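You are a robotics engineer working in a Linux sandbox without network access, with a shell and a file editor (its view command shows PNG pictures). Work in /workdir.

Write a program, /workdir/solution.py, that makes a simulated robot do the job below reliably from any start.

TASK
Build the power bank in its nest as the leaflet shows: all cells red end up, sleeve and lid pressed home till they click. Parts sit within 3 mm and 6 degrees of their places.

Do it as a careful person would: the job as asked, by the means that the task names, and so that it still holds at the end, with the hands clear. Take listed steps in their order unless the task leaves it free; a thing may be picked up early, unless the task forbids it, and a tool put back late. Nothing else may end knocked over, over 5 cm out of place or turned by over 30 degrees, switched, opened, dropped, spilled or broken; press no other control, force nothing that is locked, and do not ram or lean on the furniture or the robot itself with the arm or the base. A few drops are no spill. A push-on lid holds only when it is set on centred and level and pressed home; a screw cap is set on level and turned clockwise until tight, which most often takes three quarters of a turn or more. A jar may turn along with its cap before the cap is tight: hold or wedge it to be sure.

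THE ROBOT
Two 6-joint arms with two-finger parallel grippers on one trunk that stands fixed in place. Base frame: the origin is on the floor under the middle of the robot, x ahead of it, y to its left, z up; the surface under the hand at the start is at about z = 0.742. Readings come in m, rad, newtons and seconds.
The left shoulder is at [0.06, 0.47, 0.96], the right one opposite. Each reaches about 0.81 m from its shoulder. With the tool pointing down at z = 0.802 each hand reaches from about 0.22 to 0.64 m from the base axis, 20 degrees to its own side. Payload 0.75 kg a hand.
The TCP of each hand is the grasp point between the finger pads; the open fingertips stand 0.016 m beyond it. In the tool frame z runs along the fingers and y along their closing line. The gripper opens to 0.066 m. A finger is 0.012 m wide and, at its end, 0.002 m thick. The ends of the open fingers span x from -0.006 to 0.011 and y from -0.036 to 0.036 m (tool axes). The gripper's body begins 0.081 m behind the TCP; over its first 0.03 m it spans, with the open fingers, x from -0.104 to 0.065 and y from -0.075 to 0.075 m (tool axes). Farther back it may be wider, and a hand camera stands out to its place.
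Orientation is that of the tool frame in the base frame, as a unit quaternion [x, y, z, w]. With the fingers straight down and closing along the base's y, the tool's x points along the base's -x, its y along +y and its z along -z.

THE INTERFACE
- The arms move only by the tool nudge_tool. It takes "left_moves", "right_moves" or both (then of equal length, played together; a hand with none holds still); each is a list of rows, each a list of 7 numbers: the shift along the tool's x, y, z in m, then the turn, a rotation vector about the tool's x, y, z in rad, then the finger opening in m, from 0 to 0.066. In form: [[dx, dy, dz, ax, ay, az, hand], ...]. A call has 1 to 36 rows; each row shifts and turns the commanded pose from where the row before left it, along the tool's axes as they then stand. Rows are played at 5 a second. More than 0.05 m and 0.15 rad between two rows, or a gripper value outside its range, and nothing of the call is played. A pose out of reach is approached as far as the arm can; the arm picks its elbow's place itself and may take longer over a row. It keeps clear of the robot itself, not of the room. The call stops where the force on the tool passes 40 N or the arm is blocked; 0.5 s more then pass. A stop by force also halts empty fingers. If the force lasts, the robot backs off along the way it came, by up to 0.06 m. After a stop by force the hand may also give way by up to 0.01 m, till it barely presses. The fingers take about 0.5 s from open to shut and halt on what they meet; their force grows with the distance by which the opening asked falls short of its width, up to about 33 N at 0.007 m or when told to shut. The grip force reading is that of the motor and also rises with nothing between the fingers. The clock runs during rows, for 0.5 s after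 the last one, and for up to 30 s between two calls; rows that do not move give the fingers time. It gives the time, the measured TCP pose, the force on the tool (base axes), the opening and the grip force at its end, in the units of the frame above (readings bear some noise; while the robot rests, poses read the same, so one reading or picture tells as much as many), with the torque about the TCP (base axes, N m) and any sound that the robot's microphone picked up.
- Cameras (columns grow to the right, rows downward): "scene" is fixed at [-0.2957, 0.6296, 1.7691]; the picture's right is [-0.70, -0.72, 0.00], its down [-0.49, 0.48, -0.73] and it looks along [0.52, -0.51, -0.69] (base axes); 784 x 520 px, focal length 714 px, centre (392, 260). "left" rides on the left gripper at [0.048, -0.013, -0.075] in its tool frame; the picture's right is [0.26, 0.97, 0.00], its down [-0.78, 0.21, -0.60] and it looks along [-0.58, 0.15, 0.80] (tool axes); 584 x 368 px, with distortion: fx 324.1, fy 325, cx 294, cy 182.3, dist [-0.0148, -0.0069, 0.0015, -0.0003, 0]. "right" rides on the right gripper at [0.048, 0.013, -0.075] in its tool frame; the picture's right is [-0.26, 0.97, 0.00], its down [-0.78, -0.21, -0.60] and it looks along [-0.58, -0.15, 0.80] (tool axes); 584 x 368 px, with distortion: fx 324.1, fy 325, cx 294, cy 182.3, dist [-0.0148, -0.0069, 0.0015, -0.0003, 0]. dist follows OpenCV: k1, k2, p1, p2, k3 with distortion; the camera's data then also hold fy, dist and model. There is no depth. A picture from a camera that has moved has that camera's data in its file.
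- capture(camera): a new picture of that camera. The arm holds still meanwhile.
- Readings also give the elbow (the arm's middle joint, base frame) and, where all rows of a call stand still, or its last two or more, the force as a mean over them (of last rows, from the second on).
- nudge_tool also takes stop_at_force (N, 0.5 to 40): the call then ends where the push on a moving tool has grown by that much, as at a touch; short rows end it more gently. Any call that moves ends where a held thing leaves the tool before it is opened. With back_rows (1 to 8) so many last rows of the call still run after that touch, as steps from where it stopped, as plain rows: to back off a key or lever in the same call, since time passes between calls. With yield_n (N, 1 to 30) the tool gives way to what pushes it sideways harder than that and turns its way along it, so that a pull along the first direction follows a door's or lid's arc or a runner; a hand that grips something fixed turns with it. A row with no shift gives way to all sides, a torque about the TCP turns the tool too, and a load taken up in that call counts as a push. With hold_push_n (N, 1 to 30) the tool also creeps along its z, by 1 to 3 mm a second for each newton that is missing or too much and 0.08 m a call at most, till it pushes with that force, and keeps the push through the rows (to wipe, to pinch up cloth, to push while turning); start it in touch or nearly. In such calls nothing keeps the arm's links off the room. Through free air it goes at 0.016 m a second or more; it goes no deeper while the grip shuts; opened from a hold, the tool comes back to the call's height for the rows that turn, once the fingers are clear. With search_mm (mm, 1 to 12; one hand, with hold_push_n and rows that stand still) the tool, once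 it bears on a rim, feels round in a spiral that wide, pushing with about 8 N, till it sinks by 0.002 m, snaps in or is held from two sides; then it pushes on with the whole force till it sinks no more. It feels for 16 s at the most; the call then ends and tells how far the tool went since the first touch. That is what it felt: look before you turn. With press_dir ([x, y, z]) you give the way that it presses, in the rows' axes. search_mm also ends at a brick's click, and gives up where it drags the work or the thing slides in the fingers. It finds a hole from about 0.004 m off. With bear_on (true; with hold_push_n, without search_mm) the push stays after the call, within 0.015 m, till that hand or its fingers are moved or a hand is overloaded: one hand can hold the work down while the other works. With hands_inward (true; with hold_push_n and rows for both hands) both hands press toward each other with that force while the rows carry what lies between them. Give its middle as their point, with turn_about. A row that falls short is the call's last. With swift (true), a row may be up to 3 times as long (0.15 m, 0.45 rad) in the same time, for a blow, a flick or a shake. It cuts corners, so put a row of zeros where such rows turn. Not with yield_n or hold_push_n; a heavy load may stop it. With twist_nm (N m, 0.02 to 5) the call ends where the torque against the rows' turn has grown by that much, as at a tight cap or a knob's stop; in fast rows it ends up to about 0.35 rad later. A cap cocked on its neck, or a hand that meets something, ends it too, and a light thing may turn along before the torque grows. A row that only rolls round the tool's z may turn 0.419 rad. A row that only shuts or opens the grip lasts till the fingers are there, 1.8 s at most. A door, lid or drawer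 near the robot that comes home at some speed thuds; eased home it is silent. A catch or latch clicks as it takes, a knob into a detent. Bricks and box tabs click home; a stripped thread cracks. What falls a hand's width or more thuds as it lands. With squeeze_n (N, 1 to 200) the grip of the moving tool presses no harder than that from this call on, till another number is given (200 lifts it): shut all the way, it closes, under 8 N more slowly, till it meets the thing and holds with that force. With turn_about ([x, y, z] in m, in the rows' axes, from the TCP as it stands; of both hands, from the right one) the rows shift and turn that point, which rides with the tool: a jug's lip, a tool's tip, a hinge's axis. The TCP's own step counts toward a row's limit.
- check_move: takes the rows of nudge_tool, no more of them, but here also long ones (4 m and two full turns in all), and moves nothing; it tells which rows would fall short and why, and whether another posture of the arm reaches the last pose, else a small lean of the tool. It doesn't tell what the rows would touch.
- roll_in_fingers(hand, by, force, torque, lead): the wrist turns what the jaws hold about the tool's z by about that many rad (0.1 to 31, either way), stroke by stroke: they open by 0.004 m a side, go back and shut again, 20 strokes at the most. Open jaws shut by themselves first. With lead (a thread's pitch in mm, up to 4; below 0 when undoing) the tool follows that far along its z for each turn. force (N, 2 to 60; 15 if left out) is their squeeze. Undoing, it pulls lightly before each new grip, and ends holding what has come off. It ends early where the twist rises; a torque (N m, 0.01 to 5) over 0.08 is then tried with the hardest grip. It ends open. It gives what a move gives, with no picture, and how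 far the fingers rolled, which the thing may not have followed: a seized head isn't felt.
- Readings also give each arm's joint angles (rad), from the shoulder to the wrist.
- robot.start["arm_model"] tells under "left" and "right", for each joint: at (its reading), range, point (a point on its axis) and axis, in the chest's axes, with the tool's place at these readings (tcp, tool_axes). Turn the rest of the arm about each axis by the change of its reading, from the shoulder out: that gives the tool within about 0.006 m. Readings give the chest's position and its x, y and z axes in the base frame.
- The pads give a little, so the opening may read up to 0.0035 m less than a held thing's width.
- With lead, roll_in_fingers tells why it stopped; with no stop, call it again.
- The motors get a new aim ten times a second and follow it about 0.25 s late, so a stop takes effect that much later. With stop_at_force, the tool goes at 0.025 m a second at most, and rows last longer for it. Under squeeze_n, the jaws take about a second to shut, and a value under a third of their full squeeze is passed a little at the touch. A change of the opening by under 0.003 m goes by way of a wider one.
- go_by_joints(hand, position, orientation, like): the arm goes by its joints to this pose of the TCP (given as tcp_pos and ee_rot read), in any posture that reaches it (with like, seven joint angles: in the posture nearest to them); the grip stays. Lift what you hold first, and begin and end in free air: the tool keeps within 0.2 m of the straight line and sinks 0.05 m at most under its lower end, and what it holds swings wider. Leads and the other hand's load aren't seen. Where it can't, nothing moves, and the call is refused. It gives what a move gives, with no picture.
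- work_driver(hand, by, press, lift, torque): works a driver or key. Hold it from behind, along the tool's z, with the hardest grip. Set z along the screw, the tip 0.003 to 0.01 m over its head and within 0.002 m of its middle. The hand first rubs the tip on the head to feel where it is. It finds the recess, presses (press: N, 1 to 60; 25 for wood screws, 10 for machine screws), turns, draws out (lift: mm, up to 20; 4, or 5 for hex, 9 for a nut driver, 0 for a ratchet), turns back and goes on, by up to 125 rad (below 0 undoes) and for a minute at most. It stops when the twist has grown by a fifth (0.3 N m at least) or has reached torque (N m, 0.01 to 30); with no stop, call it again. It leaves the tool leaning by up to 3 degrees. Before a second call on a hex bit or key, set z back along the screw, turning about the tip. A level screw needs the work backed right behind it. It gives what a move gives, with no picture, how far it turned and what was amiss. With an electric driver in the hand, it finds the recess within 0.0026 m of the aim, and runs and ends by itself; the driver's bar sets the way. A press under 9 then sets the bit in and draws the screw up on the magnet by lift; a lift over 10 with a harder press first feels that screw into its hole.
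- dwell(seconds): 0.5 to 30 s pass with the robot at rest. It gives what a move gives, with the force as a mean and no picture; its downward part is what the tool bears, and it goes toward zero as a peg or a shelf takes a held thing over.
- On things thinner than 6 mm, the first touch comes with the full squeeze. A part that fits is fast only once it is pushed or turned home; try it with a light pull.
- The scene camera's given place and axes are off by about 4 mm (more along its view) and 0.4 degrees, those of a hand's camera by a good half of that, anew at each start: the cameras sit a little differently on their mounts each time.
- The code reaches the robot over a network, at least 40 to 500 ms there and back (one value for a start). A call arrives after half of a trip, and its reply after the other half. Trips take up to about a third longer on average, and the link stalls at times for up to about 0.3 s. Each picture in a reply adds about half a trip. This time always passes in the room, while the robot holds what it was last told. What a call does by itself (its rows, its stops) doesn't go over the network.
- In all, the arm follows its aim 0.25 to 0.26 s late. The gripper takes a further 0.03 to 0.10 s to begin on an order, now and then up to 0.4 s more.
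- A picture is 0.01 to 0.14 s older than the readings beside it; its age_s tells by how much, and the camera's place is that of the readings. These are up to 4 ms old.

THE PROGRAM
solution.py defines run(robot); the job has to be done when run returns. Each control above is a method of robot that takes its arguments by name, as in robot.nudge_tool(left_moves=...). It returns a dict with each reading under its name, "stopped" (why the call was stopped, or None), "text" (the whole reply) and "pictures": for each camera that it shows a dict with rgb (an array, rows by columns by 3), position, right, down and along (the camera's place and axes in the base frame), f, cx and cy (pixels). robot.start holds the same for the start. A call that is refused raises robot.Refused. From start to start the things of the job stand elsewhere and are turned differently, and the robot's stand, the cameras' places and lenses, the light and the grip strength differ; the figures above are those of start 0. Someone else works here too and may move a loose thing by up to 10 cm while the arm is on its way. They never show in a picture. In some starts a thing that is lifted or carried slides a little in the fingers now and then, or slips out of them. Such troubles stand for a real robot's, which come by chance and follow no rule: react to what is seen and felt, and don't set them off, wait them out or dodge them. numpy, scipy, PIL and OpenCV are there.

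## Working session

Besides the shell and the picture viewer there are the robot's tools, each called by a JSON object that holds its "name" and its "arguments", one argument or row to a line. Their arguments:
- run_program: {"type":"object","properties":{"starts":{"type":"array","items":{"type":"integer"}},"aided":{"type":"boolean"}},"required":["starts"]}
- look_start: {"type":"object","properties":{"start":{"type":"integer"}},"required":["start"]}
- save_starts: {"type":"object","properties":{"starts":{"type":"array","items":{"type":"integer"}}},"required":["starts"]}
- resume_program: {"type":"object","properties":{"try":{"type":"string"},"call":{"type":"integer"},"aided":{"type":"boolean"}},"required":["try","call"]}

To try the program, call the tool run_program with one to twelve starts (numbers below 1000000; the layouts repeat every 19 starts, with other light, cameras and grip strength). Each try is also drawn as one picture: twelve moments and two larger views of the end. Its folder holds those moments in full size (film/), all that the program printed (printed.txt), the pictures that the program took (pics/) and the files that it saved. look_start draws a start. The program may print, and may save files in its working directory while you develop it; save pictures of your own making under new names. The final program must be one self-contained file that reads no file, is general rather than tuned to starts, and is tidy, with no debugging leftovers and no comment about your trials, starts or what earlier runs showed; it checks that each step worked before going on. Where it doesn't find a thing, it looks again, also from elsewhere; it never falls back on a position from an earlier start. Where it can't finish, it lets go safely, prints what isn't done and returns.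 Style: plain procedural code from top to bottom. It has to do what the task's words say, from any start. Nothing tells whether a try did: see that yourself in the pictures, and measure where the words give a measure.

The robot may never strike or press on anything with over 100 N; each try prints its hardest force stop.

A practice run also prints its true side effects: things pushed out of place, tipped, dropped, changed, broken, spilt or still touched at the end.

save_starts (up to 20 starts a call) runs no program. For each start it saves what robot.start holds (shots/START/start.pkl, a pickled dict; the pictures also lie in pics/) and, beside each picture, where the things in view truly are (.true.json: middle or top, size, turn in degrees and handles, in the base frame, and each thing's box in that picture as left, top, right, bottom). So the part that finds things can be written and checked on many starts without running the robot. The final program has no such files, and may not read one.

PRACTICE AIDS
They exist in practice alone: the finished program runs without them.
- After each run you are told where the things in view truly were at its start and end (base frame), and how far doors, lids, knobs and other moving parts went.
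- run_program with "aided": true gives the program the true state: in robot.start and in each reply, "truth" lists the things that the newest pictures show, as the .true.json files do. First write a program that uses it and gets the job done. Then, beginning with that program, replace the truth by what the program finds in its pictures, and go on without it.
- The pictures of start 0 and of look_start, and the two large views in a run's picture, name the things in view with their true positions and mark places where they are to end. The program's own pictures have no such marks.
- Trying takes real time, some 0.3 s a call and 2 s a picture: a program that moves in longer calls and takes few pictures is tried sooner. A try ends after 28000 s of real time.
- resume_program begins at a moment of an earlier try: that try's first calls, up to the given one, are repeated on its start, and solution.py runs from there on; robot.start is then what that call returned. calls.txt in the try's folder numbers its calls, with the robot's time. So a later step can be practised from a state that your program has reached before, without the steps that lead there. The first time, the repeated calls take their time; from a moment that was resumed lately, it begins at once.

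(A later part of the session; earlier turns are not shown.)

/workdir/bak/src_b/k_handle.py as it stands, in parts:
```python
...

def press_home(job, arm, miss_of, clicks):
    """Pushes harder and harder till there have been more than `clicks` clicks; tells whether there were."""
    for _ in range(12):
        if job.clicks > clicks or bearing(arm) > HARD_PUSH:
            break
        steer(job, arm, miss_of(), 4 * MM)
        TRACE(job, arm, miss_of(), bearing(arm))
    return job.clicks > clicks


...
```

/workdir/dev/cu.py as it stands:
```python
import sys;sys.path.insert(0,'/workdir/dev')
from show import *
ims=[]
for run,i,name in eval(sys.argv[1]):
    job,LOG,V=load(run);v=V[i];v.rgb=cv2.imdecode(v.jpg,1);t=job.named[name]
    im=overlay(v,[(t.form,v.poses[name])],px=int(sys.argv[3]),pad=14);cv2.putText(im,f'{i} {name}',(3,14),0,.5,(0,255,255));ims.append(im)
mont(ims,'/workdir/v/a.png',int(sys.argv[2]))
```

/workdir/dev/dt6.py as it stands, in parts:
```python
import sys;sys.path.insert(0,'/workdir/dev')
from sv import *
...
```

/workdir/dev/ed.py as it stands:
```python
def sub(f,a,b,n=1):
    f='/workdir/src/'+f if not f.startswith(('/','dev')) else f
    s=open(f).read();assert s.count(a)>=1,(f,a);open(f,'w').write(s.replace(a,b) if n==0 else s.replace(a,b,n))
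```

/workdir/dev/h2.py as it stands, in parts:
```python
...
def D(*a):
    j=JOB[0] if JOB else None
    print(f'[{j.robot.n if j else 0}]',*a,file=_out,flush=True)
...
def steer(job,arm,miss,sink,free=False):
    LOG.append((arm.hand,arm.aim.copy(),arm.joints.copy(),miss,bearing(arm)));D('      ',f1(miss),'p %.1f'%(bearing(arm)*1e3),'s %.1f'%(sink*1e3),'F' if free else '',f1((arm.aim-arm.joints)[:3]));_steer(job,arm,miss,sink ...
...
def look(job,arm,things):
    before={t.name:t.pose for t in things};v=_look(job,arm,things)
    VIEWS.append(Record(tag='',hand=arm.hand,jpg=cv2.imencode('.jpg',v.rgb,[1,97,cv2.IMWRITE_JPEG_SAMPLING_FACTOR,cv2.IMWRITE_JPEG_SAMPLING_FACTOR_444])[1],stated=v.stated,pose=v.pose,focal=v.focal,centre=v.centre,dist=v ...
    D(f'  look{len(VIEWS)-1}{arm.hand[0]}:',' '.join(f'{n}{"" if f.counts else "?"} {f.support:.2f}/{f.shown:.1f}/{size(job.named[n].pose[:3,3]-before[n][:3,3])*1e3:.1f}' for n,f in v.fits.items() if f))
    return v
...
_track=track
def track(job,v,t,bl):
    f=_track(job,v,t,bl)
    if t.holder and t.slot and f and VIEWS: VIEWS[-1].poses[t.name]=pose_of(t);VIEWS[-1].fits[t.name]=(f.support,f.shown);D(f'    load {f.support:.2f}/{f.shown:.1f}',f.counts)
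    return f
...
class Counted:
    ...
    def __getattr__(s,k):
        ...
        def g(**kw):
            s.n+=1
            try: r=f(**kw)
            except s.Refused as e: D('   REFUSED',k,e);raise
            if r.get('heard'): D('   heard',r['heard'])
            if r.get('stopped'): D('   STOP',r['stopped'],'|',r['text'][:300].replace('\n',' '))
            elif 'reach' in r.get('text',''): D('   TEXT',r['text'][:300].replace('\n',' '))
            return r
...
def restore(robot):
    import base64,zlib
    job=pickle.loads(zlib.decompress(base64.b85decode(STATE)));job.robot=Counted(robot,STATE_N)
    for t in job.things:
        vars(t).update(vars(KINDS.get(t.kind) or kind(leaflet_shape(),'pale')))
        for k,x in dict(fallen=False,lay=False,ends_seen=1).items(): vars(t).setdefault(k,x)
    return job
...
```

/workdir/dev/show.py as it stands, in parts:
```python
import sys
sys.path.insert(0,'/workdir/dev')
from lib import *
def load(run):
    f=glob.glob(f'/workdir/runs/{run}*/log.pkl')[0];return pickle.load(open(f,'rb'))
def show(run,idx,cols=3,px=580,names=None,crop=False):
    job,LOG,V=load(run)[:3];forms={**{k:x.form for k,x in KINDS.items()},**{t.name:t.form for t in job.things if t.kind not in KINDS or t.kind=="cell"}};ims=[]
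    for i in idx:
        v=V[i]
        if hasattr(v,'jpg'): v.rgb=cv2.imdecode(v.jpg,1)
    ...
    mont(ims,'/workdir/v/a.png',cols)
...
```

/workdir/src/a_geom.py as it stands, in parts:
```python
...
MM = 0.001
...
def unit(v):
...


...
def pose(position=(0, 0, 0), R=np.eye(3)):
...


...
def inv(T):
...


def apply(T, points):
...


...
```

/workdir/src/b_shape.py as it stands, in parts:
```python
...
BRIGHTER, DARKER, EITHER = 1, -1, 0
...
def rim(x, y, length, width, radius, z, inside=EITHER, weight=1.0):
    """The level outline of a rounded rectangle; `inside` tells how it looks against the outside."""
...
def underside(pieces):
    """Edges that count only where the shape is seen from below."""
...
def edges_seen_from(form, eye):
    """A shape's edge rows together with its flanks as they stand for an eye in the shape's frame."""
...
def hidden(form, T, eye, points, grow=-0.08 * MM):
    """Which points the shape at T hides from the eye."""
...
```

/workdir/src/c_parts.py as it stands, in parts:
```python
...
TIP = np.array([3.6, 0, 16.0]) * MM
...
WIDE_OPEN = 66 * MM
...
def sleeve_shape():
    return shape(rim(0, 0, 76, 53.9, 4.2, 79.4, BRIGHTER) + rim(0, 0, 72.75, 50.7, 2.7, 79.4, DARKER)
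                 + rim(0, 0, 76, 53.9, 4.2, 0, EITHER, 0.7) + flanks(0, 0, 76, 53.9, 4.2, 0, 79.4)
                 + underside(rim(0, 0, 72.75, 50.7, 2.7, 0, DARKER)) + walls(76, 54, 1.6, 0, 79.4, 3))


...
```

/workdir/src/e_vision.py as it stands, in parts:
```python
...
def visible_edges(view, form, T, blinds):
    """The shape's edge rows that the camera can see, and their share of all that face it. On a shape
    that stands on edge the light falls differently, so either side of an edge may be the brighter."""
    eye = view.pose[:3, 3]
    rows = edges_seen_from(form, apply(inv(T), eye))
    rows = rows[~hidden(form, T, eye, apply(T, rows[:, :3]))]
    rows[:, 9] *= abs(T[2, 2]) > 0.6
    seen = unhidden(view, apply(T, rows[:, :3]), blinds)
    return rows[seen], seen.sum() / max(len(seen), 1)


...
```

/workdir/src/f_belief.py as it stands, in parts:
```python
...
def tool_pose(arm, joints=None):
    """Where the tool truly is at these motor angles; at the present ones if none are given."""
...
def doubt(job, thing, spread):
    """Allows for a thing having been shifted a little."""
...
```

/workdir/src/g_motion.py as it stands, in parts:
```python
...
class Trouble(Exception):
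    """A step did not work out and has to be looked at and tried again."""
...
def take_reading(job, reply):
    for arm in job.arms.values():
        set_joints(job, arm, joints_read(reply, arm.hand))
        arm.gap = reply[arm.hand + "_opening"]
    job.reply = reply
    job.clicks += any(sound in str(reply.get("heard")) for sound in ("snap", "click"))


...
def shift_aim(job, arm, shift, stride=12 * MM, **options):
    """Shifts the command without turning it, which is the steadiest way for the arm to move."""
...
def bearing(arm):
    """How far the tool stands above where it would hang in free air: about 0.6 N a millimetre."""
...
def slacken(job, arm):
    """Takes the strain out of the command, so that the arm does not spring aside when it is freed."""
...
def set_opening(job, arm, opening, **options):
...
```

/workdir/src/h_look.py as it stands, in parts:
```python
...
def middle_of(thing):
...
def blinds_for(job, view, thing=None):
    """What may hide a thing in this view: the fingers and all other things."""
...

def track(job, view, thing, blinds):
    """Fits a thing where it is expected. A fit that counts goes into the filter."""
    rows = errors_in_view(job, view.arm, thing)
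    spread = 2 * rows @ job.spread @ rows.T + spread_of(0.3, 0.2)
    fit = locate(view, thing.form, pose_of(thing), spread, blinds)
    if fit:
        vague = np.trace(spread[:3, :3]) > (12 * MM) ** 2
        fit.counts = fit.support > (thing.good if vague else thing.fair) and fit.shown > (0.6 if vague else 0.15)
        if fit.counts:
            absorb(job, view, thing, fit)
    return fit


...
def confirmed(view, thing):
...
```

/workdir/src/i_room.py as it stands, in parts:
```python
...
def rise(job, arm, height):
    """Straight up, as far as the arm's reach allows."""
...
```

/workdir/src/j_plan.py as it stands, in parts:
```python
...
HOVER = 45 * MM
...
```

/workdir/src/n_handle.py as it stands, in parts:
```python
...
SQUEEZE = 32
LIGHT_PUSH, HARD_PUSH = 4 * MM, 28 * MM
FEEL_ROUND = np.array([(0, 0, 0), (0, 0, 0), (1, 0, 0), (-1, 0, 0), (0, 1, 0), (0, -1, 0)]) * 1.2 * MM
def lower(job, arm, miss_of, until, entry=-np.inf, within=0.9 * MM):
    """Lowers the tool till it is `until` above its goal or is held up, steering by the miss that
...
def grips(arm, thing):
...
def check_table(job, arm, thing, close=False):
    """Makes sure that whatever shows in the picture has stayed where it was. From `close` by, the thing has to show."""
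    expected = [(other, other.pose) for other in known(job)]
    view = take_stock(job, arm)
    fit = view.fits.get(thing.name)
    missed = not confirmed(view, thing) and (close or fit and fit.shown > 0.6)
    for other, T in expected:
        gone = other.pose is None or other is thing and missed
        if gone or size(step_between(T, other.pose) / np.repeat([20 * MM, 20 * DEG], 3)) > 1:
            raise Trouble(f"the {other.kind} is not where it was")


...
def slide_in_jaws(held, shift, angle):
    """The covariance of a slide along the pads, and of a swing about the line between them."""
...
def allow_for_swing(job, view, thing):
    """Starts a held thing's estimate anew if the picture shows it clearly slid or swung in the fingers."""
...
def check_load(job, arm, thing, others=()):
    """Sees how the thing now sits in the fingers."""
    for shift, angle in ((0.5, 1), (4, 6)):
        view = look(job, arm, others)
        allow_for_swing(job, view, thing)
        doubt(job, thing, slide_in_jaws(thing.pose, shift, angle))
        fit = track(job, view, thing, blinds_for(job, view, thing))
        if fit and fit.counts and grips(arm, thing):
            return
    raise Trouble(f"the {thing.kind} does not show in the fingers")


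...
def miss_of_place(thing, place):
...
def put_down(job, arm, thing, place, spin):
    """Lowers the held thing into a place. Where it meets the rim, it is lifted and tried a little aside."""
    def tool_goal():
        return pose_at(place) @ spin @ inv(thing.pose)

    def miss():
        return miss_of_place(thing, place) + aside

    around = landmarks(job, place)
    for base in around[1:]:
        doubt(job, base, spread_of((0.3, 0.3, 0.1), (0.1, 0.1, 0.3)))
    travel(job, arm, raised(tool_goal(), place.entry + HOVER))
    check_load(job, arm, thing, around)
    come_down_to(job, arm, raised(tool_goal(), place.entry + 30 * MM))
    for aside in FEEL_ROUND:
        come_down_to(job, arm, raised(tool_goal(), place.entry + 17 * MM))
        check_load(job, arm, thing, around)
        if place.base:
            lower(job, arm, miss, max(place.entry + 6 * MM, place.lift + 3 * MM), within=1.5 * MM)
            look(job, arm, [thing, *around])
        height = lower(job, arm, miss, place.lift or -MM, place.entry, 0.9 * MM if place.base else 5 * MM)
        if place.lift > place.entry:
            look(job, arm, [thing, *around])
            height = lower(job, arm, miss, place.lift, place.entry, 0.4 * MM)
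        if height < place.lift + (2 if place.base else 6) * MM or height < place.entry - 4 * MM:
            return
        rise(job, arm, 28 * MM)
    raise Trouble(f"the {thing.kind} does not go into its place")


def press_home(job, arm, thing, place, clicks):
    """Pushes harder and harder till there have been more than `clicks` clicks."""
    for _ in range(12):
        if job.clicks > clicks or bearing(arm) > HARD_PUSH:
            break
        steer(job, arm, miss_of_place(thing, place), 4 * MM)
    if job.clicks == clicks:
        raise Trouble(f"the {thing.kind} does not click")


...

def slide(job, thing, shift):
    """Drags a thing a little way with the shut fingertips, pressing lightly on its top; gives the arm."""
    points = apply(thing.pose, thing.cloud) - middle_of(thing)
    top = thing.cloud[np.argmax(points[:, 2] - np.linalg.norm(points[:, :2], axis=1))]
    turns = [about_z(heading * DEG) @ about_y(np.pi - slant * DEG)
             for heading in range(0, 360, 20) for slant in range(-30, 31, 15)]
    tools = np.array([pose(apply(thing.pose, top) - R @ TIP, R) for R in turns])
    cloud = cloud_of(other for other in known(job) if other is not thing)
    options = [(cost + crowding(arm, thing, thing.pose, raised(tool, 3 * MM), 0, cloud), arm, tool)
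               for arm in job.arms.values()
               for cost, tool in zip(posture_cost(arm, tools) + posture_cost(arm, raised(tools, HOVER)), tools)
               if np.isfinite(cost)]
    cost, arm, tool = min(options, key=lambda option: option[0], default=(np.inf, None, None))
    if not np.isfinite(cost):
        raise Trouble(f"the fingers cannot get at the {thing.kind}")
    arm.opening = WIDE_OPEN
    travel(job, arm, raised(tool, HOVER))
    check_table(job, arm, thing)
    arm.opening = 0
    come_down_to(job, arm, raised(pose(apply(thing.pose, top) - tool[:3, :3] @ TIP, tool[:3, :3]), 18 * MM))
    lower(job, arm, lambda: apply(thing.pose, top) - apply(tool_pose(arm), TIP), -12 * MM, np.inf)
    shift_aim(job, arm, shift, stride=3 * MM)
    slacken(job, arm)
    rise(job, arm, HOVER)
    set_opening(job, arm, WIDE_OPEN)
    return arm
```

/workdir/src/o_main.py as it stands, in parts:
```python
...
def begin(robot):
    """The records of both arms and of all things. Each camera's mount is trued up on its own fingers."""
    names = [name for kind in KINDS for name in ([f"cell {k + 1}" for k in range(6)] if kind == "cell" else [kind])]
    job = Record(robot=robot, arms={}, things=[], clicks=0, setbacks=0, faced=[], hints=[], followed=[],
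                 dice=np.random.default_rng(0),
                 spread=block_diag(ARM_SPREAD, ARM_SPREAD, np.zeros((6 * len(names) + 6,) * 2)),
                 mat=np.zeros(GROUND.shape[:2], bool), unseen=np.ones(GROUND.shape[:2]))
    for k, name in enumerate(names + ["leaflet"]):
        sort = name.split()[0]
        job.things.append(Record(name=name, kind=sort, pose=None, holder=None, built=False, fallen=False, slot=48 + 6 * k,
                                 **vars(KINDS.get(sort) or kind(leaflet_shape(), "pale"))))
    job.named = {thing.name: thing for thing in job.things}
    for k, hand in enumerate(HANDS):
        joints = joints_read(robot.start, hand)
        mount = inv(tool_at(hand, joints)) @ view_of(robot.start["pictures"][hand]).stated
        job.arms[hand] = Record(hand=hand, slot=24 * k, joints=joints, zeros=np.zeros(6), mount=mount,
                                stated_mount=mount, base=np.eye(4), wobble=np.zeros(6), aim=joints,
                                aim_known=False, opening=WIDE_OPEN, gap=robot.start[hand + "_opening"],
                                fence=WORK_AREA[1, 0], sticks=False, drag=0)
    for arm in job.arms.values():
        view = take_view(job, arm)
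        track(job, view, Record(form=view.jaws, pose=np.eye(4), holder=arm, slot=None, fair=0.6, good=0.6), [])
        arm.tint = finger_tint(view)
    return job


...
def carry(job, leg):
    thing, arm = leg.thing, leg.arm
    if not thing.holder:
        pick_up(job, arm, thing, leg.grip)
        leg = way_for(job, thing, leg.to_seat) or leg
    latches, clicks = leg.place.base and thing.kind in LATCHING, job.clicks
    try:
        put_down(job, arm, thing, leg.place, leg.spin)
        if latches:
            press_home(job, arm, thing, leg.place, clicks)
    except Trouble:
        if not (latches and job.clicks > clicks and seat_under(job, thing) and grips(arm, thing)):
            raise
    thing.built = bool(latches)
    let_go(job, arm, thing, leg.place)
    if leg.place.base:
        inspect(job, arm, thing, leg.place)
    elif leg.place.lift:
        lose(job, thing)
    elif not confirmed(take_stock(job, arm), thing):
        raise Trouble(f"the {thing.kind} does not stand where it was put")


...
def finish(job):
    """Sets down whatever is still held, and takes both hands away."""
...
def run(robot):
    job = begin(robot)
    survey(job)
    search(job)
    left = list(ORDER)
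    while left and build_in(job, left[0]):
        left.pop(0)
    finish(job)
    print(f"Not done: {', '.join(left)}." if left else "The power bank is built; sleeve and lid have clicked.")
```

```bash
cd /workdir; awk '/== sleeve/{f=1} f' runs/033_start11/dbg.txt | cut -c1-200 | grep -v "^\[[0-9]*\]        " | sed -n 36,46p; python dev/cu.py "[('033_start11',118,'sleeve'),('033_start11',119,'sleeve'),('033_start16',107,'sleeve'),('033_start16',109,'sleeve')]" 2 600
```

```text
[632]   look119r: 
[632]     load 0.50/0.8 False
[633]   look120r: 
[633]     load 0.45/1.0 False
[633] !! Setback: the sleeve does not show in the fingers.
[633]   way sleeve held seat  right cost 2.1 final True tilt 41 camup False tip -27.4 0.1 39.6 lift 0 to 360.0 -210.0 742.0 t 1.2
[633] == sleeve at 359.1 -209.6 826.4 yaw 120 tilt 0 right final True t 755
[635]   look121r: 
[635]     load 0.46/1.0 False
[636]   look122r: 
[636]     load 0.45/1.0 False
```

View /workdir/v/a.png

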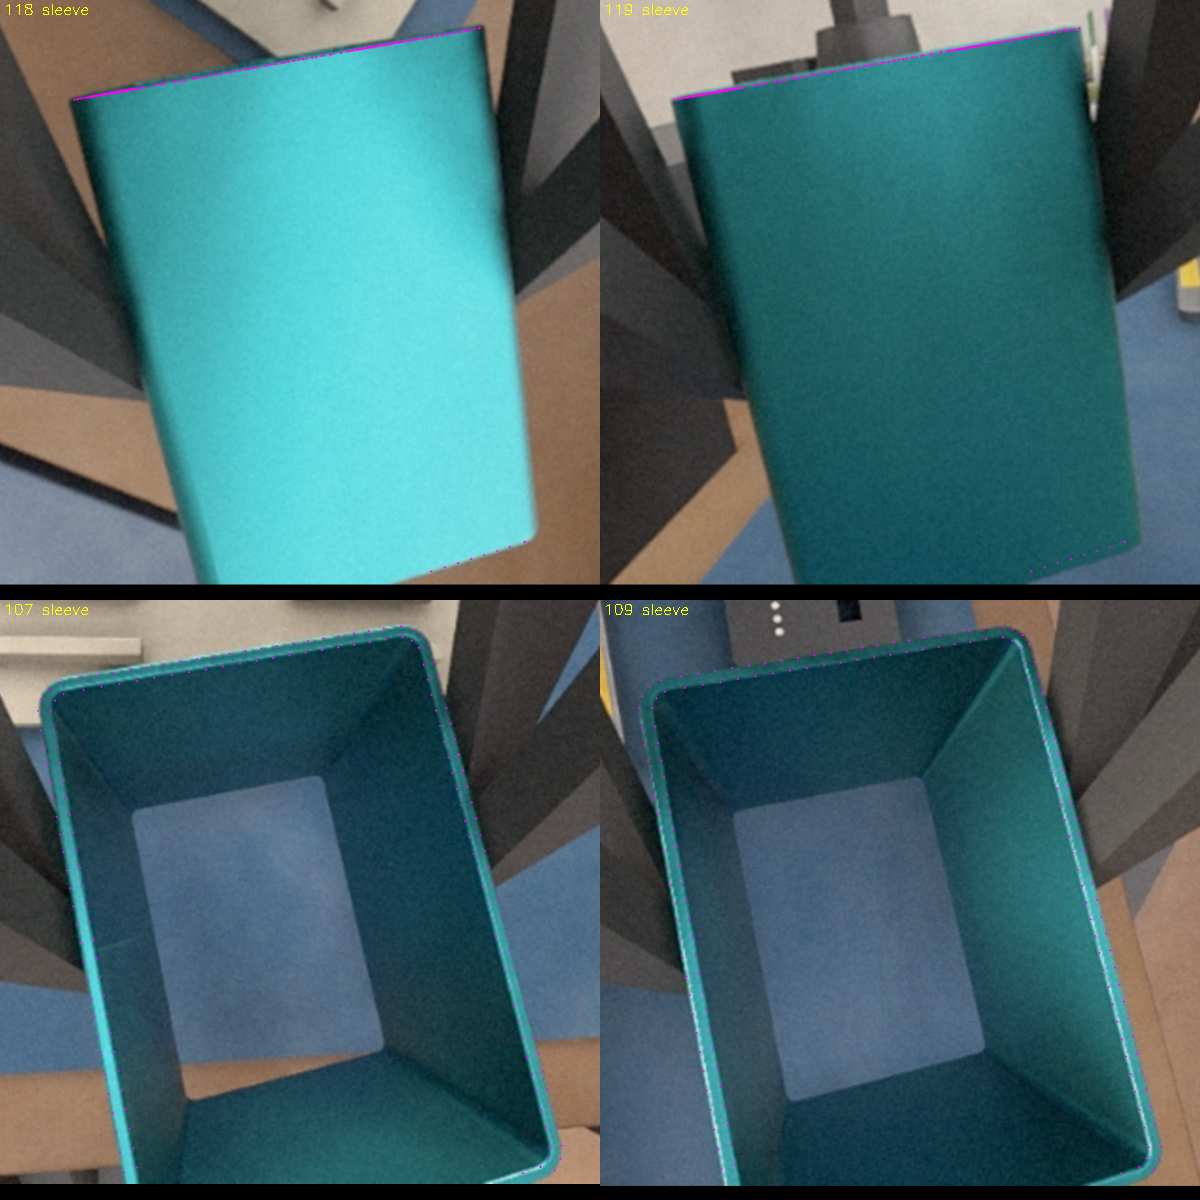

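```bash
cd /workdir; cat > /tmp/e.py <<'E'
import sys;sys.path.insert(0,'/workdir/dev')
from ed import sub
sub('c_parts.py',"+ underside(rim(0, 0, 72.75, 50.7, 2.7, 0, DARKER)) + walls","+ rim(0, 0, 72.75, 50.7, 2.7, 0) + walls")
sub('e_vision.py','''    """The shape's edge rows that the camera can see, and their share of all that face it. On a shape
    that stands on edge the light falls differently, so either side of an edge may be the brighter."""
    eye = view.pose[:3, 3]
    rows = edges_seen_from(form, apply(inv(T), eye))
    rows = rows[~hidden(form, T, eye, apply(T, rows[:, :3]))]
    rows[:, 9] *= abs(T[2, 2]) > 0.6
''','''    """The shape's edge rows that the camera can see, and their share of all that face it. On a shape
    that stands on edge or is seen edge on, either side of an edge may be the brighter."""
    eye = apply(inv(T), view.pose[:3, 3])
    rows = edges_seen_from(form, eye)
    rows = rows[~hidden(form, np.eye(4), eye, rows[:, :3])]
    rows[:, 9] *= (abs(T[2, 2]) > 0.6) & (np.abs(unit(eye - rows[:, :3])[:, 2]) > 0.2)
''')
sub('n_handle.py','''    """Sees how the thing now sits in the fingers."""
    for shift, angle in ((0.5, 1), (4, 6)):
        view = look(job, arm, others)
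        allow_for_swing(job, view, thing)
        doubt(job, thing, slide_in_jaws(thing.pose, shift, angle))
        fit = track(job, view, thing, blinds_for(job, view, thing))
        if fit and fit.counts and grips(arm, thing):
            return
    raise Trouble(f"the {thing.kind} does not show in the fingers")
''','''    """Sees how the thing now sits in the fingers; tells whether the picture showed that."""
    if not grips(arm, thing):
        raise Trouble(f"the {thing.kind} is no longer in the fingers")
    for shift, angle, leeway in ((0.5, 1, 0), (2, 3, 0.12)):
        view = look(job, arm, others)
        allow_for_swing(job, view, thing)
        doubt(job, thing, slide_in_jaws(thing.pose, shift, angle))
        fit = track(job, view, thing, blinds_for(job, view, thing), leeway)
        if fit and fit.counts:
            return True
    return False
''')
sub('h_look.py','''def track(job, view, thing, blinds):''','''def track(job, view, thing, blinds, leeway=0):''')
sub('h_look.py','''fit.counts = fit.support > (thing.good''','''fit.counts = fit.support + leeway > (thing.good''')
sub('n_handle.py','''        check_load(job, arm, thing, around)
        if place.base:
''','''        if not check_load(job, arm, thing, around) and place.base:
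            raise Trouble(f"the {thing.kind} does not show in the fingers")
        if place.base:
''')
sub('n_handle.py','''LIGHT_PUSH, HARD_PUSH = 4 * MM, 28 * MM''','''LIGHT_PUSH, FIRM_PUSH, HARD_PUSH = 4 * MM, 17 * MM, 26 * MM''')
sub('n_handle.py','''    """Pushes harder and harder till there have been more than `clicks` clicks."""
    for _ in range(12):
        if job.clicks > clicks or bearing(arm) > HARD_PUSH:
            break
        steer(job, arm, miss_of_place(thing, place), 4 * MM)
    if job.clicks == clicks:
        raise Trouble(f"the {thing.kind} does not click")
''','''def press_home(job, arm, miss_of, clicks):''' and '''    """Pushes firmly, and harder still while there have been only `clicks` clicks or a catch has popped open."""
    for _ in range(14):
        if bearing(arm) > (FIRM_PUSH if job.clicks > clicks and not job.popped else HARD_PUSH):
            break
        steer(job, arm, miss_of(), 4 * MM)
    job.popped = False
    if job.clicks == clicks:
        raise Trouble("there is no click")
''')
sub('n_handle.py','def press_home(job, arm, thing, place, clicks):','def press_home(job, arm, miss_of, clicks):')
sub('g_motion.py','''    job.clicks += any(sound in str(reply.get("heard")) for sound in ("snap", "click"))
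''','''    click, pop = (sound in str(reply.get("heard")) for sound in ("snap", "pop"))
    job.clicks, job.popped = job.clicks + click, pop or job.popped and not click
''')
sub('o_main.py','clicks=0, setbacks=0,','clicks=0, popped=False, setbacks=0,')
sub('o_main.py','press_home(job, arm, thing, leg.place, clicks)','press_home(job, arm, lambda: miss_of_place(thing, leg.place), clicks)')
sub('n_handle.py','''def slide(job, thing, shift):
    """Drags a thing a little way with the shut fingertips, pressing lightly on its top; gives the arm."""
    points = apply(thing.pose, thing.cloud) - middle_of(thing)
    top = thing.cloud[np.argmax(points[:, 2] - np.linalg.norm(points[:, :2], axis=1))]
    turns''','''def touch(job, thing, top):
    """Sets the shut fingertips lightly on the point `top` of a thing; gives the arm."""
    turns''')
sub('n_handle.py','''    lower(job, arm, lambda: apply(thing.pose, top) - apply(tool_pose(arm), TIP), -12 * MM, np.inf)
    shift_aim(job, arm, shift, stride=3 * MM)
    slacken(job, arm)
    rise(job, arm, HOVER)
    set_opening(job, arm, WIDE_OPEN)
    return arm
''','''    lower(job, arm, lambda: apply(thing.pose, top) - apply(tool_pose(arm), TIP), -12 * MM, np.inf)
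    return arm


def lift_off(job, arm):
    slacken(job, arm)
    rise(job, arm, HOVER)
    set_opening(job, arm, WIDE_OPEN)


def slide(job, thing, shift):
    """Drags a thing a little way with the fingertips; gives the arm."""
    points = apply(thing.pose, thing.cloud) - middle_of(thing)
    arm = touch(job, thing, thing.cloud[np.argmax(points[:, 2] - np.linalg.norm(points[:, :2], axis=1))])
    shift_aim(job, arm, shift, stride=3 * MM)
    lift_off(job, arm)
    return arm


def press_again(job, lid):
    """Presses on the lid between its openings, so that a catch that has popped open takes again."""
    top = np.array([0, 6 * MM, lid.height])
    arm = touch(job, lid, top)
    press_home(job, arm, lambda: apply(lid.pose, top) - apply(tool_pose(arm), TIP), job.clicks)
    lift_off(job, arm)
''')
sub('n_handle.py','''    missed = not confirmed(view, thing) and (close''','''    missed = not thing.built and not confirmed(view, thing) and (close''')
sub('o_main.py','''        left.pop(0)
    finish(job)
''','''        left.pop(0)
    if job.popped and not left:
        try:
            press_again(job, job.named["lid"])
        except Trouble:
            left = ["pressing home a catch that popped open"]
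    finish(job)
''')
sub('dev/h2.py','''def track(job,v,t,bl):
    f=_track(job,v,t,bl)''','''def track(job,v,t,bl,*a):
    f=_track(job,v,t,bl,*a)''')
sub('dev/h2.py','''job.robot=Counted(robot,STATE_N)
''','''job.robot=Counted(robot,STATE_N);vars(job).setdefault('popped',False)
''')
sub('dev/h2.py','''            if r.get('heard'): D('   heard',r['heard'])''','''            if r.get('heard'): D('   heard',r['heard']);SUM.append('<'+r['heard']+'>')''')
E
python /tmp/e.py; cat dev/dt6.py | head -30; grep -h "load " runs/033*/dbg.txt | awk '{print substr($3,1,3)}' | sort | uniq -c; grep -h SWUNG runs/033*/dbg.txt
```

```text
import sys;sys.path.insert(0,'/workdir/dev')
from sv import *
import lib
from truths import truth
for s in eval(sys.argv[1]):
    st,out=pickle.load(open(glob.glob(f'/workdir/runs/*_start{s}/survey.pkl')[-1],'rb'));t0=time.time()
    job=begin(Record(start=st,capture=lambda camera:st));order=iter((1,2,3,4,5,0,8,9,10,11,12,7))
    def travel(job,arm,T):
        h,r,p=out[next(order)];take_reading(job,r);job.robot=Record(capture=lambda camera:{'pictures':{h:p}})
    lib.travel=travel
    lib.survey(job);job.robot=None;job.reply=None
    pickle.dump(job,open(f'/workdir/dev/job_{s}.pkl','wb'));print(s,time.time()-t0,[t.name for t in job.things if t.pose is None],flush=True)
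    for k in range(6):
        h=best_hint(job)
        if h: job.followed+=[h.pose[:3,3]]*2;print('   ',s,h.thing.kind,(h.pose[:3,3]*1e3).round(),'%.2f'%h.promise,[t[1] for t in truth(s) if t[0]==h.thing.kind][:1])
    job.followed=[];print('   ls',s,least_seen(job),[round(room_to_fixtures(a,park_joints(a),.066),3) for a in job.arms.values()])
     51 0.4
     10 0.5
     30 0.6
    125 0.7
    137 0.8
     63 0.9
[57]   SWUNG -2.9 0.1 6.4 -0.0 -1.0 -0.3
[76]   SWUNG 0.0 -0.0 0.0 0.2 -0.3 0.3
```

```bash
cd /workdir; grep -l SWUNG runs/033*/dbg.txt; cut -c1-260 runs/033_start10/dbg.txt | grep -v "^\[[0-9]*\]        " | awk -F'[][]' '$2>=38 && $2<=330' | grep -v "load 0" | head -90
```

```text
runs/033_start11/dbg.txt
runs/033_start6/dbg.txt
[38]   face 408.8 207.3 772.8 cell 1 left
[39]   look15l: stand 0.96/0.3/0.2 cell 1 0.84/1.0/0.9 cell 3 0.89/0.2/0.2 cell 4 0.77/1.0/0.2
[39]   way cap  seat  None t 0.2
[39]   way cap  seat free None t 0.2
[39] !! Setback: no way is found to take the cap to its place.
[40]   face 414.0 101.1 747.4 cap left
[41]   look16l: stand 0.98/0.5/0.7 cap 0.81/1.0/0.5 cell 1 0.83/1.0/0.7 cell 4 0.65/0.3/0.8 cell 5 0.79/0.8/0.5
[41]   way cap  seat  None t 0.2
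[41]   way cap  seat free None t 0.2
[41] == slide cap at 414.0 100.7 747.7 yaw 120 tilt 2 -6.6 39.5 0.0
[44]   look17l: cap 0.85/0.8/0.3 cell 6? 0.97/0.1/0.2
[57]   LOSE cap at 413.7 100.8 747.5 yaw 120 tilt 1
[57] !! Setback: no way is found to take the cap to its place.
[58]   face 410.0 100.0 747.0 None left
[59]   look18l: nest 0.82/0.6/0.5 stand 0.99/0.4/0.2 cage 0.85/1.0/0.3 lid 0.70/0.7/0.4 green 0.88/0.9/0.3 blue 0.74/1.0/0.2 red 0.67/1.0/0.3 sleeve? 0.59/1.0/0.2 cell 2 0.80/0.9/0.6 cell 3 0.82/0.8/0.4 cell 6 0.85/1.0/0.2 button 0.79/0.8/0.4
[59]   FOUND cap at 406.4 127.6 748.2 yaw 120 tilt 1
[60]   face 406.4 127.6 748.2 cap left
[61]   look19l: nest 0.82/0.9/0.4 stand 0.98/0.7/0.4 cage? 0.98/0.1/0.3 green 0.96/0.9/0.4 blue 0.65/0.2/0.6 cap 0.89/1.0/0.9 cell 1 0.88/0.5/0.4 cell 3 0.69/0.4/0.5 cell 5 0.76/0.6/0.5 cell 6 0.86/1.0/0.4
[61]   way cap  seat  left cost 21.1 final False tilt 8 camup False tip 0.0 0.0 3.2 lift 0 to 390.0 140.0 742.0 t 0.2
[61]   way cap  seat free left cost 20.7 final False tilt 4 camup False tip 0.0 0.0 2.8 lift 0 to 390.0 140.0 742.0 t 0.2
[61] == cap at 407.1 128.0 747.9 yaw 120 tilt 1 left final False t 109
[63]   look20l: cap 0.84/0.7/1.4 cell 1 0.88/1.0/0.1
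[66]   look21l: cap 0.76/0.8/0.3 cell 1 0.76/0.7/0.2
[74]   look22l: 
[74]   held 0.9 -0.1 -0.2 -0.0 0.5 0.1 gap 0.0529
[74]   way cap held seat  left cost 20.6 final False tilt 9 camup False tip 0.9 0.1 3.1 lift 0 to 390.0 140.0 742.0 t 0.1
[76]   look23l: 
[79]   look24l: 
[87]   at 2.4 -1.6 -0.6 -0.2 -0.5 0.5 lift 0.0 p 3.6
[94]   look25l: stand 0.99/0.2/0.5 cap 0.55/0.7/0.4 cell 1 0.85/1.0/1.1 cell 4 0.94/0.5/0.2
[94]   way cap  seat  right cost 7.0 final True tilt 40 camup False tip 0.0 0.0 5.6 lift 0 to 505.1 -102.5 748.6 t 0.1
[94] == cap at 392.2 138.2 749.5 yaw 61 tilt 2 right final True t 146
[97]   look26r: stand 0.97/0.4/0.7 cap 0.76/0.4/1.1 cell 1 0.80/1.0/0.3 cell 4 0.70/0.8/0.2 cell 5 0.68/0.7/0.3
[100]   look27r: stand 0.97/0.3/0.5 cap 0.62/0.8/0.1 cell 1 0.87/0.9/0.1 cell 4 0.77/0.4/0.1 cell 5 0.72/0.8/1.6
[109]   look28r: 
[109]   held -1.3 -0.1 -1.4 -0.3 -2.7 0.1 gap 0.0529
[109]   way cap held seat  right cost 4.6 final True tilt 37 camup False tip 0.1 0.2 3.8 lift 0 to 505.2 -102.2 748.6 t 0.2
[111]   look29r: 
[114]   look30r: nest 0.87/0.2/0.1
[119]   look31r: cap 0.67/1.0/0.0 nest 0.77/0.2/0.1
[133]   at -0.9 -1.5 -0.6 -0.2 -0.0 0.2 lift 0.0 p 1.6
[140]   look32r: nest 0.88/0.3/0.1 cap 0.62/0.6/1.9
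[140]   sits True -0.6 1.2 -1.4 0.2 0.3 0.2
[140]   way green  seat  right cost 4.7 final True tilt 12 camup True tip 0.0 0.0 -0.5 lift 11 to 504.5 -101.5 755.2 t 0.8
[140] == green at 515.2 -264.8 755.8 yaw 91 tilt 1 right final True t 198
[142]   look33r: green 0.94/0.9/0.7 blue 0.96/1.0/0.1 red 0.94/0.2/0.0 sleeve? 0.43/0.0/0.0
[145]   look34r: green 0.91/0.9/0.1 blue 0.94/0.9/0.1
[153]   look35r: 
[153]   held -0.9 0.1 0.0 -1.3 -0.0 -0.5 gap 0.0444
[153]   way green held seat  right cost 4.2 final True tilt 12 camup True tip 0.9 0.1 -0.3 lift 13 to 504.4 -101.5 755.2 t 0.1
[155]   look36r: nest? 0.98/0.1/0.0 cap? 0.32/0.1/0.0
[158]   look37r: nest 0.89/0.3/0.3 cap? 0.94/0.1/0.3
[163]   look38r: green 0.83/0.8/0.0 nest 0.88/0.4/0.0 cap 0.68/0.2/0.3
[166]   look39r: green 0.83/0.8/0.0 nest 0.86/0.4/0.2 cap 0.68/0.2/0.4
[167]   at 0.2 -0.2 10.4 -0.8 0.3 -0.0 lift 0.013000000000000001 p -5.2
[173]   look40r: nest 0.94/0.6/0.0 cap 0.56/0.8/0.2 green 0.95/0.9/1.9
[173]   sits True 0.0 -1.8 -0.3 -0.6 -0.2 0.2
[173]   way cage  seat  right cost 2.8 final True tilt 12 camup True tip 0.0 0.0 19.0 lift 0 to 504.5 -101.2 757.2 t 0.1
[173] == cage at 407.8 -99.1 781.9 yaw 79 tilt 0 right final True t 235
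[175]   look41r: nest 0.96/0.3/0.0 cage 0.93/1.0/0.4 sleeve 0.89/0.2/3.3 cell 2 0.84/1.0/0.1 button 0.62/1.0/0.3
[178]   look42r: nest 0.94/0.2/0.0 cage 0.94/1.0/0.1 sleeve? 0.67/0.1/0.2 cell 2 0.83/1.0/0.1 button 0.81/1.0/0.1
[195]   look43r: 
[195]   held 1.5 0.3 -3.9 -0.5 0.5 -0.0 gap 0.0446
[195]   way cage held seat  right cost 2.2 final True tilt 11 camup True tip -0.5 0.2 14.9 lift 0 to 504.5 -101.2 757.2 t 0.1
[197]   look44r: nest? 0.99/0.1/0.0 cap 0.64/0.3/0.3
[200]   look45r: nest? 0.98/0.0/0.0 cap? 0.59/0.1/0.0
[204]   look46r: cage 0.91/0.9/0.0 nest? 0.97/0.0/0.0
[222]   look47r: nest? 0.94/0.0/0.0 cap? 0.71/0.1/0.0
[228]   look48r: cage 0.91/0.9/0.0 nest? 1.00/0.0/0.0
[239]   look49r: nest? 1.00/0.0/0.0 cap? 0.70/0.1/0.0
[245]   look50r: cage 0.92/0.9/0.0 nest? 1.00/0.0/0.0
[262]   look51r: nest? 0.97/0.0/0.0 cap? 0.76/0.1/0.0
[266]   look52r: cage 0.91/0.9/0.0 nest? 0.99/0.0/0.0 cap? 0.99/0.0/0.0
[287]   look53r: nest? 1.00/0.0/0.0 cap? 0.64/0.1/0.0
[296]   look54r: cage 0.90/0.9/0.0 nest? 1.00/0.0/0.0
[311]   at 1.2 1.4 1.9 2.0 -0.2 0.0 lift 0.0 p 4.0
[318]   look55r: nest 0.87/0.5/0.1 cap? 0.86/0.1/0.0 cage 0.96/0.9/3.7
[318]   sits False 1.0 2.2 2.9 3.3 -0.1 0.1
[319]   face 505.3 -101.0 839.5 cage right
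[320]   look56r: nest 0.92/0.3/0.0 cap? 0.41/0.2/0.0 cage 0.96/0.9/0.1
[320]   sits False 1.1 2.3 2.8 3.7 -0.6 0.1
[321]   face 505.1 -101.3 839.5 cage right
[322]   look57r: nest 0.79/0.2/0.0 cap? 0.61/0.1/0.0 cage 0.94/0.8/0.6
[322]   sits False 0.8 2.6 2.3 3.9 -0.1 0.0
[323]   face 505.1 -101.1 839.0 cage right
[323] !! Setback: the cage does not sit in its place.
[324]   face 505.1 -101.1 799.3 cage right
[325]   look58r: nest 0.87/0.4/0.0 stand 0.99/0.8/1.2 cage 0.97/1.0/0.2 cell 1 0.77/1.0/0.5 cell 3 0.68/0.8/0.9 cell 4 0.84/1.0/0.7 cell 5 0.64/0.7/3.1 cell 6 0.89/1.0/1.5
[325]   sits False 1.0 2.6 2.3 4.0 -0.5 0.1
[325]   way cage  seat  right cost 3.2 final True tilt 16 camup True tip 0.0 0.0 19.4 lift 0 to 504.3 -101.2 757.3 t 0.1
```

```bash
cd /workdir; cut -c1-200 runs/033_start10/dbg.txt | awk -F'[][]' '($2>=197 && $2<=250) || ($2>=296 && $2<=318) || ($2>=350 && $2<=379)' | cut -c1-110
```

```text
[197]   look44r: nest? 0.99/0.1/0.0 cap 0.64/0.3/0.3
[197]     load 0.92/0.9 True
[200]   look45r: nest? 0.98/0.0/0.0 cap? 0.59/0.1/0.0
[200]     load 0.91/0.9 True
[200]        1.2 1.3 -20.0 p 0.3 s 5.2 F 2.1 -5.2 -0.8
[201]        1.9 2.1 -13.3 p -1.2 s 0.0 F 2.7 -1.6 -12.9
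[202]        1.5 1.5 -9.3 p -5.1 s 0.0 F 2.8 -5.9 -18.1
[204]     load 0.91/0.9 True
[204]   look46r: cage 0.91/0.9/0.0 nest? 0.97/0.0/0.0
[204]        0.3 0.2 -9.6 p -4.8 s 3.0 F 2.7 -8.7 -11.6
[205]        0.6 0.9 -6.7 p -4.7 s 0.0 F 2.9 -6.6 -14.9
[206]        -0.5 -0.0 -5.4 p -5.9 s 2.5 F 3.2 -10.2 -12.6
[207]        -1.1 -0.7 -5.3 p -3.5 s 0.0 F 3.3 -8.5 -7.6
[208]        -1.3 -1.0 -4.9 p -4.0 s 0.0 F 3.2 -12.4 -2.0
[209]        -1.6 -1.1 -4.8 p -4.1 s 0.0 F 3.0 -16.3 5.4
[210]        -1.5 -1.0 -4.0 p -5.0 s 0.0 F 2.7 -21.7 12.9
[211]        -0.6 -0.5 -4.2 p -4.8 s 2.5 F 3.1 -20.9 11.7
[212]        -0.4 -0.4 -3.9 p -2.6 s 2.5 F 3.1 -16.5 10.7
[213]        -0.3 -0.3 -3.8 p -0.2 s 2.5 F 3.2 -13.3 12.8
[214]        -0.4 -0.4 -3.6 p 2.0 s 2.0  3.2 -9.1 12.1
[215]        -0.0 -0.0 -2.4 p 2.8 s 1.2  3.2 -6.5 10.0
[216]        -0.1 0.1 -2.2 p 3.8 s 0.2  3.6 -3.7 7.8
[217]        -0.1 0.1 -2.2 p 4.0 s 0.0  3.8 -0.5 2.0
[218]        -0.0 0.1 -2.2 p 4.0 s 0.0  3.9 -0.4 1.8
[222]   look47r: nest? 0.94/0.0/0.0 cap? 0.71/0.1/0.0
[222]     load 0.92/0.9 True
[222]        1.2 -1.6 -19.1 p -5.7 s 4.8 F -5.1 -12.9 -5.1
[223]        -3.2 -0.6 -17.1 p -3.1 s 0.0 F -3.4 -7.9 -6.8
[224]        -1.1 0.3 -13.0 p -7.1 s 2.5 F 2.3 -16.0 -5.0
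[225]        -1.1 -0.3 -13.0 p -4.6 s 2.5 F 2.6 -13.8 -0.6
[226]        -1.0 -1.0 -12.1 p -3.1 s 2.5 F 2.1 -12.9 2.6
[228]     load 0.91/0.9 True
[228]   look48r: cage 0.91/0.9/0.0 nest? 1.00/0.0/0.0
[228]        0.6 -0.2 -9.2 p -3.4 s 2.8 F -2.5 -18.5 12.8
[229]        -0.4 0.0 -8.9 p -1.0 s 2.6 F -2.1 -11.5 7.5
[230]        -0.2 -0.1 -6.8 p -0.5 s 2.5 F -2.2 -8.9 3.9
[231]        0.3 0.2 -3.1 p -1.7 s 2.5  -2.3 -11.5 5.0
[232]        0.2 0.3 -2.5 p 0.2 s 2.5  -1.3 -6.6 1.9
[233]        -0.0 0.2 -2.5 p 2.7 s 1.3  -1.5 -1.5 0.8
[234]        -1.1 -0.6 -2.4 p 3.8 s 0.2  0.1 -0.4 1.7
[235]        -1.2 -0.6 -2.3 p 3.9 s 0.1  0.7 -2.7 6.5
[239]   look49r: nest? 1.00/0.0/0.0 cap? 0.70/0.1/0.0
[239]     load 0.92/0.9 True
[239]        2.2 1.9 -18.8 p -5.4 s 0.0 F 4.6 -4.8 -21.9
[240]        -1.0 -0.3 -18.2 p -5.9 s 4.3 F 4.1 -2.8 -27.4
[241]        -0.8 -0.0 -13.9 p -5.9 s 2.5 F 4.9 -10.0 -13.1
[242]        -1.5 -0.8 -13.4 p -3.9 s 0.0 F 5.1 -9.7 -6.8
[243]        -0.9 -0.9 -11.6 p -5.7 s 2.5 F 4.2 -14.6 -3.5
[245]     load 0.92/0.9 True
[245]   look50r: cage 0.92/0.9/0.0 nest? 1.00/0.0/0.0
[245]        0.4 -0.5 -9.2 p -5.5 s 2.8 F 3.6 -16.9 1.6
[246]        -0.9 0.5 -8.7 p -3.2 s 2.6 F -0.1 -11.4 -1.4
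[247]        -1.2 0.6 -7.1 p -2.3 s 0.0 F 2.9 -7.9 -4.9
[248]        -1.1 0.6 -6.8 p -2.6 s 0.0 F 4.2 -10.1 -1.8
[249]        0.7 -0.2 -5.3 p -4.1 s 2.5 F 4.1 -13.2 -0.9
[250]        0.3 -0.4 -5.2 p -1.7 s 2.5 F -2.4 -8.1 -2.6
[296]     load 0.90/0.9 True
[296]   look54r: cage 0.90/0.9/0.0 nest? 1.00/0.0/0.0
[296]        1.1 0.6 -4.3 p -9.6 s 0.0 F 3.7 -30.6 13.9
[297]        0.7 1.2 -4.1 p -9.8 s 0.0 F 4.2 -24.7 1.7
[298]        0.8 -1.0 -6.3 p -7.6 s 0.0 F 2.4 -17.5 -4.8
[299]        0.1 -0.9 -7.1 p -6.8 s 2.5 F -2.3 -17.9 -1.2
[300]        -1.1 0.4 -7.3 p -4.1 s 0.0 F -0.1 -15.1 2.6
[301]        -1.7 -0.2 -7.4 p -4.1 s 0.0 F 2.9 -17.1 6.4
[302]        -0.2 1.1 -4.3 p -7.1 s 0.0 F 3.9 -22.0 5.7
[303]        0.3 0.5 -4.3 p -7.1 s 2.5 F 3.7 -19.7 1.1
[304]        0.4 -0.2 -4.4 p -4.5 s 2.5 F 3.0 -14.2 -0.7
[305]        -0.4 -0.1 -4.0 p -2.5 s 2.5 F -1.7 -11.3 0.7
[306]        -1.1 0.0 -3.6 p -0.4 s 2.5  -0.5 -9.1 3.6
[307]        -1.3 -0.3 -2.7 p 1.2 s 2.5  2.9 -7.3 5.4
[308]        -1.4 -0.3 -2.6 p 3.6 s 0.4  3.8 -6.7 12.8
[309]        -1.3 -0.0 -2.2 p 3.6 s 0.4  4.4 -6.4 12.2
[310]        -1.1 -0.0 -1.9 p 3.7 s 0.3  5.0 -6.6 13.0
[311]   at 1.2 1.4 1.9 2.0 -0.2 0.0 lift 0.0 p 4.0
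[318]   look55r: nest 0.87/0.5/0.1 cap? 0.86/0.1/0.0 cage 0.96/0.9/3.7
[318]   sits False 1.0 2.2 2.9 3.3 -0.1 0.1
[351]   look62r: nest? 0.98/0.1/0.0 cap 0.47/0.2/0.6
[351]     load 0.93/0.9 True
[354]   look63r: nest? 0.94/0.0/0.0 cap 0.78/0.2/0.1
[354]     load 0.92/0.9 True
[354]        1.0 1.0 -18.3 p -1.5 s 4.4 F 4.1 -12.5 7.5
[355]        3.2 1.7 -11.2 p -4.2 s 0.0 F 2.5 -12.2 -1.8
[356]        2.3 1.1 -10.0 p -5.4 s 0.0 F -2.0 -10.5 -9.4
[358]     load 0.91/0.9 True
[358]   look64r: cage 0.91/0.9/0.0 nest? 0.97/0.1/0.0
[358]        0.2 -0.9 -10.1 p -5.3 s 3.2 F -3.2 -15.7 1.1
[359]        0.2 0.7 -6.3 p -5.8 s 2.5 F -2.3 -15.7 -0.5
[360]        -0.6 0.0 -5.8 p -3.8 s 2.5 F 1.7 -10.9 -2.8
[361]        -1.1 -0.5 -4.8 p -2.3 s 0.0 F 1.9 -10.7 1.9
[362]        -1.2 -0.5 -4.7 p -2.4 s 0.0 F 2.3 -14.4 8.8
[363]        -1.3 -0.6 -4.3 p -2.9 s 0.0 F 2.7 -19.0 16.0
[364]        0.2 1.2 -1.4 p -5.7 s 2.5  4.2 -23.2 14.2
[365]        -0.1 1.0 -1.4 p -3.3 s 2.5  5.2 -17.0 10.5
[366]        -0.2 0.6 -1.2 p -1.0 s 2.5  5.8 -11.3 7.5
[367]        -0.4 0.1 -1.1 p 1.4 s 2.5  6.1 -7.0 7.4
[368]        -0.6 0.3 -0.5 p 3.3 s 0.7  6.8 -2.6 5.5
[369]        -0.8 0.3 -0.5 p 4.0 s 0.0  7.6 -2.0 7.1
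[370]        -0.8 0.3 -0.5 p 4.0 s 0.0  8.4 -2.7 8.1
[371]        -0.8 0.2 -0.5 p 4.0 s -0.0  8.3 -3.9 10.5
[372]   at 0.8 -0.1 0.5 -0.2 0.1 -0.1 lift 0.0 p 4.0
[379]   look65r: nest 0.91/0.5/0.0 cage 0.94/0.9/1.1
[379]   sits True 0.0 0.3 1.1 0.1 -0.2 -0.1
[379]   way cell 1  seat  left cost 8.0 final True tilt 40 camup True tip 2.5 0.7 52.9 lift 10 to 493.1 -79.5 
[379]   way cell 2  seat  right cost 3.5 final True tilt 10 camup False tip -0.6 0.3 52.1 lift 10 to 492.9 -12
[379]   way cell 3  seat  left cost 8.2 final True tilt 40 camup True tip 2.5 0.7 52.9 lift 10 to 493.1 -79.5 
[379]   way cell 4  seat  left cost 7.9 final True tilt 40 camup True tip -0.7 -2.5 52.9 lift 10 to 493.1 -79.
[379]   way cell 5  seat  left cost 8.1 final True tilt 40 camup True tip -0.0 -2.6 52.9 lift 10 to 493.1 -79.
[379]   way cell 6  seat  right cost 4.3 final True tilt 20 camup False tip 1.2 0.7 52.2 lift 10 to 492.9 -123
[379] == cell 2 at 377.9 -174.0 774.2 yaw 7 tilt 0 right final True t 426
```

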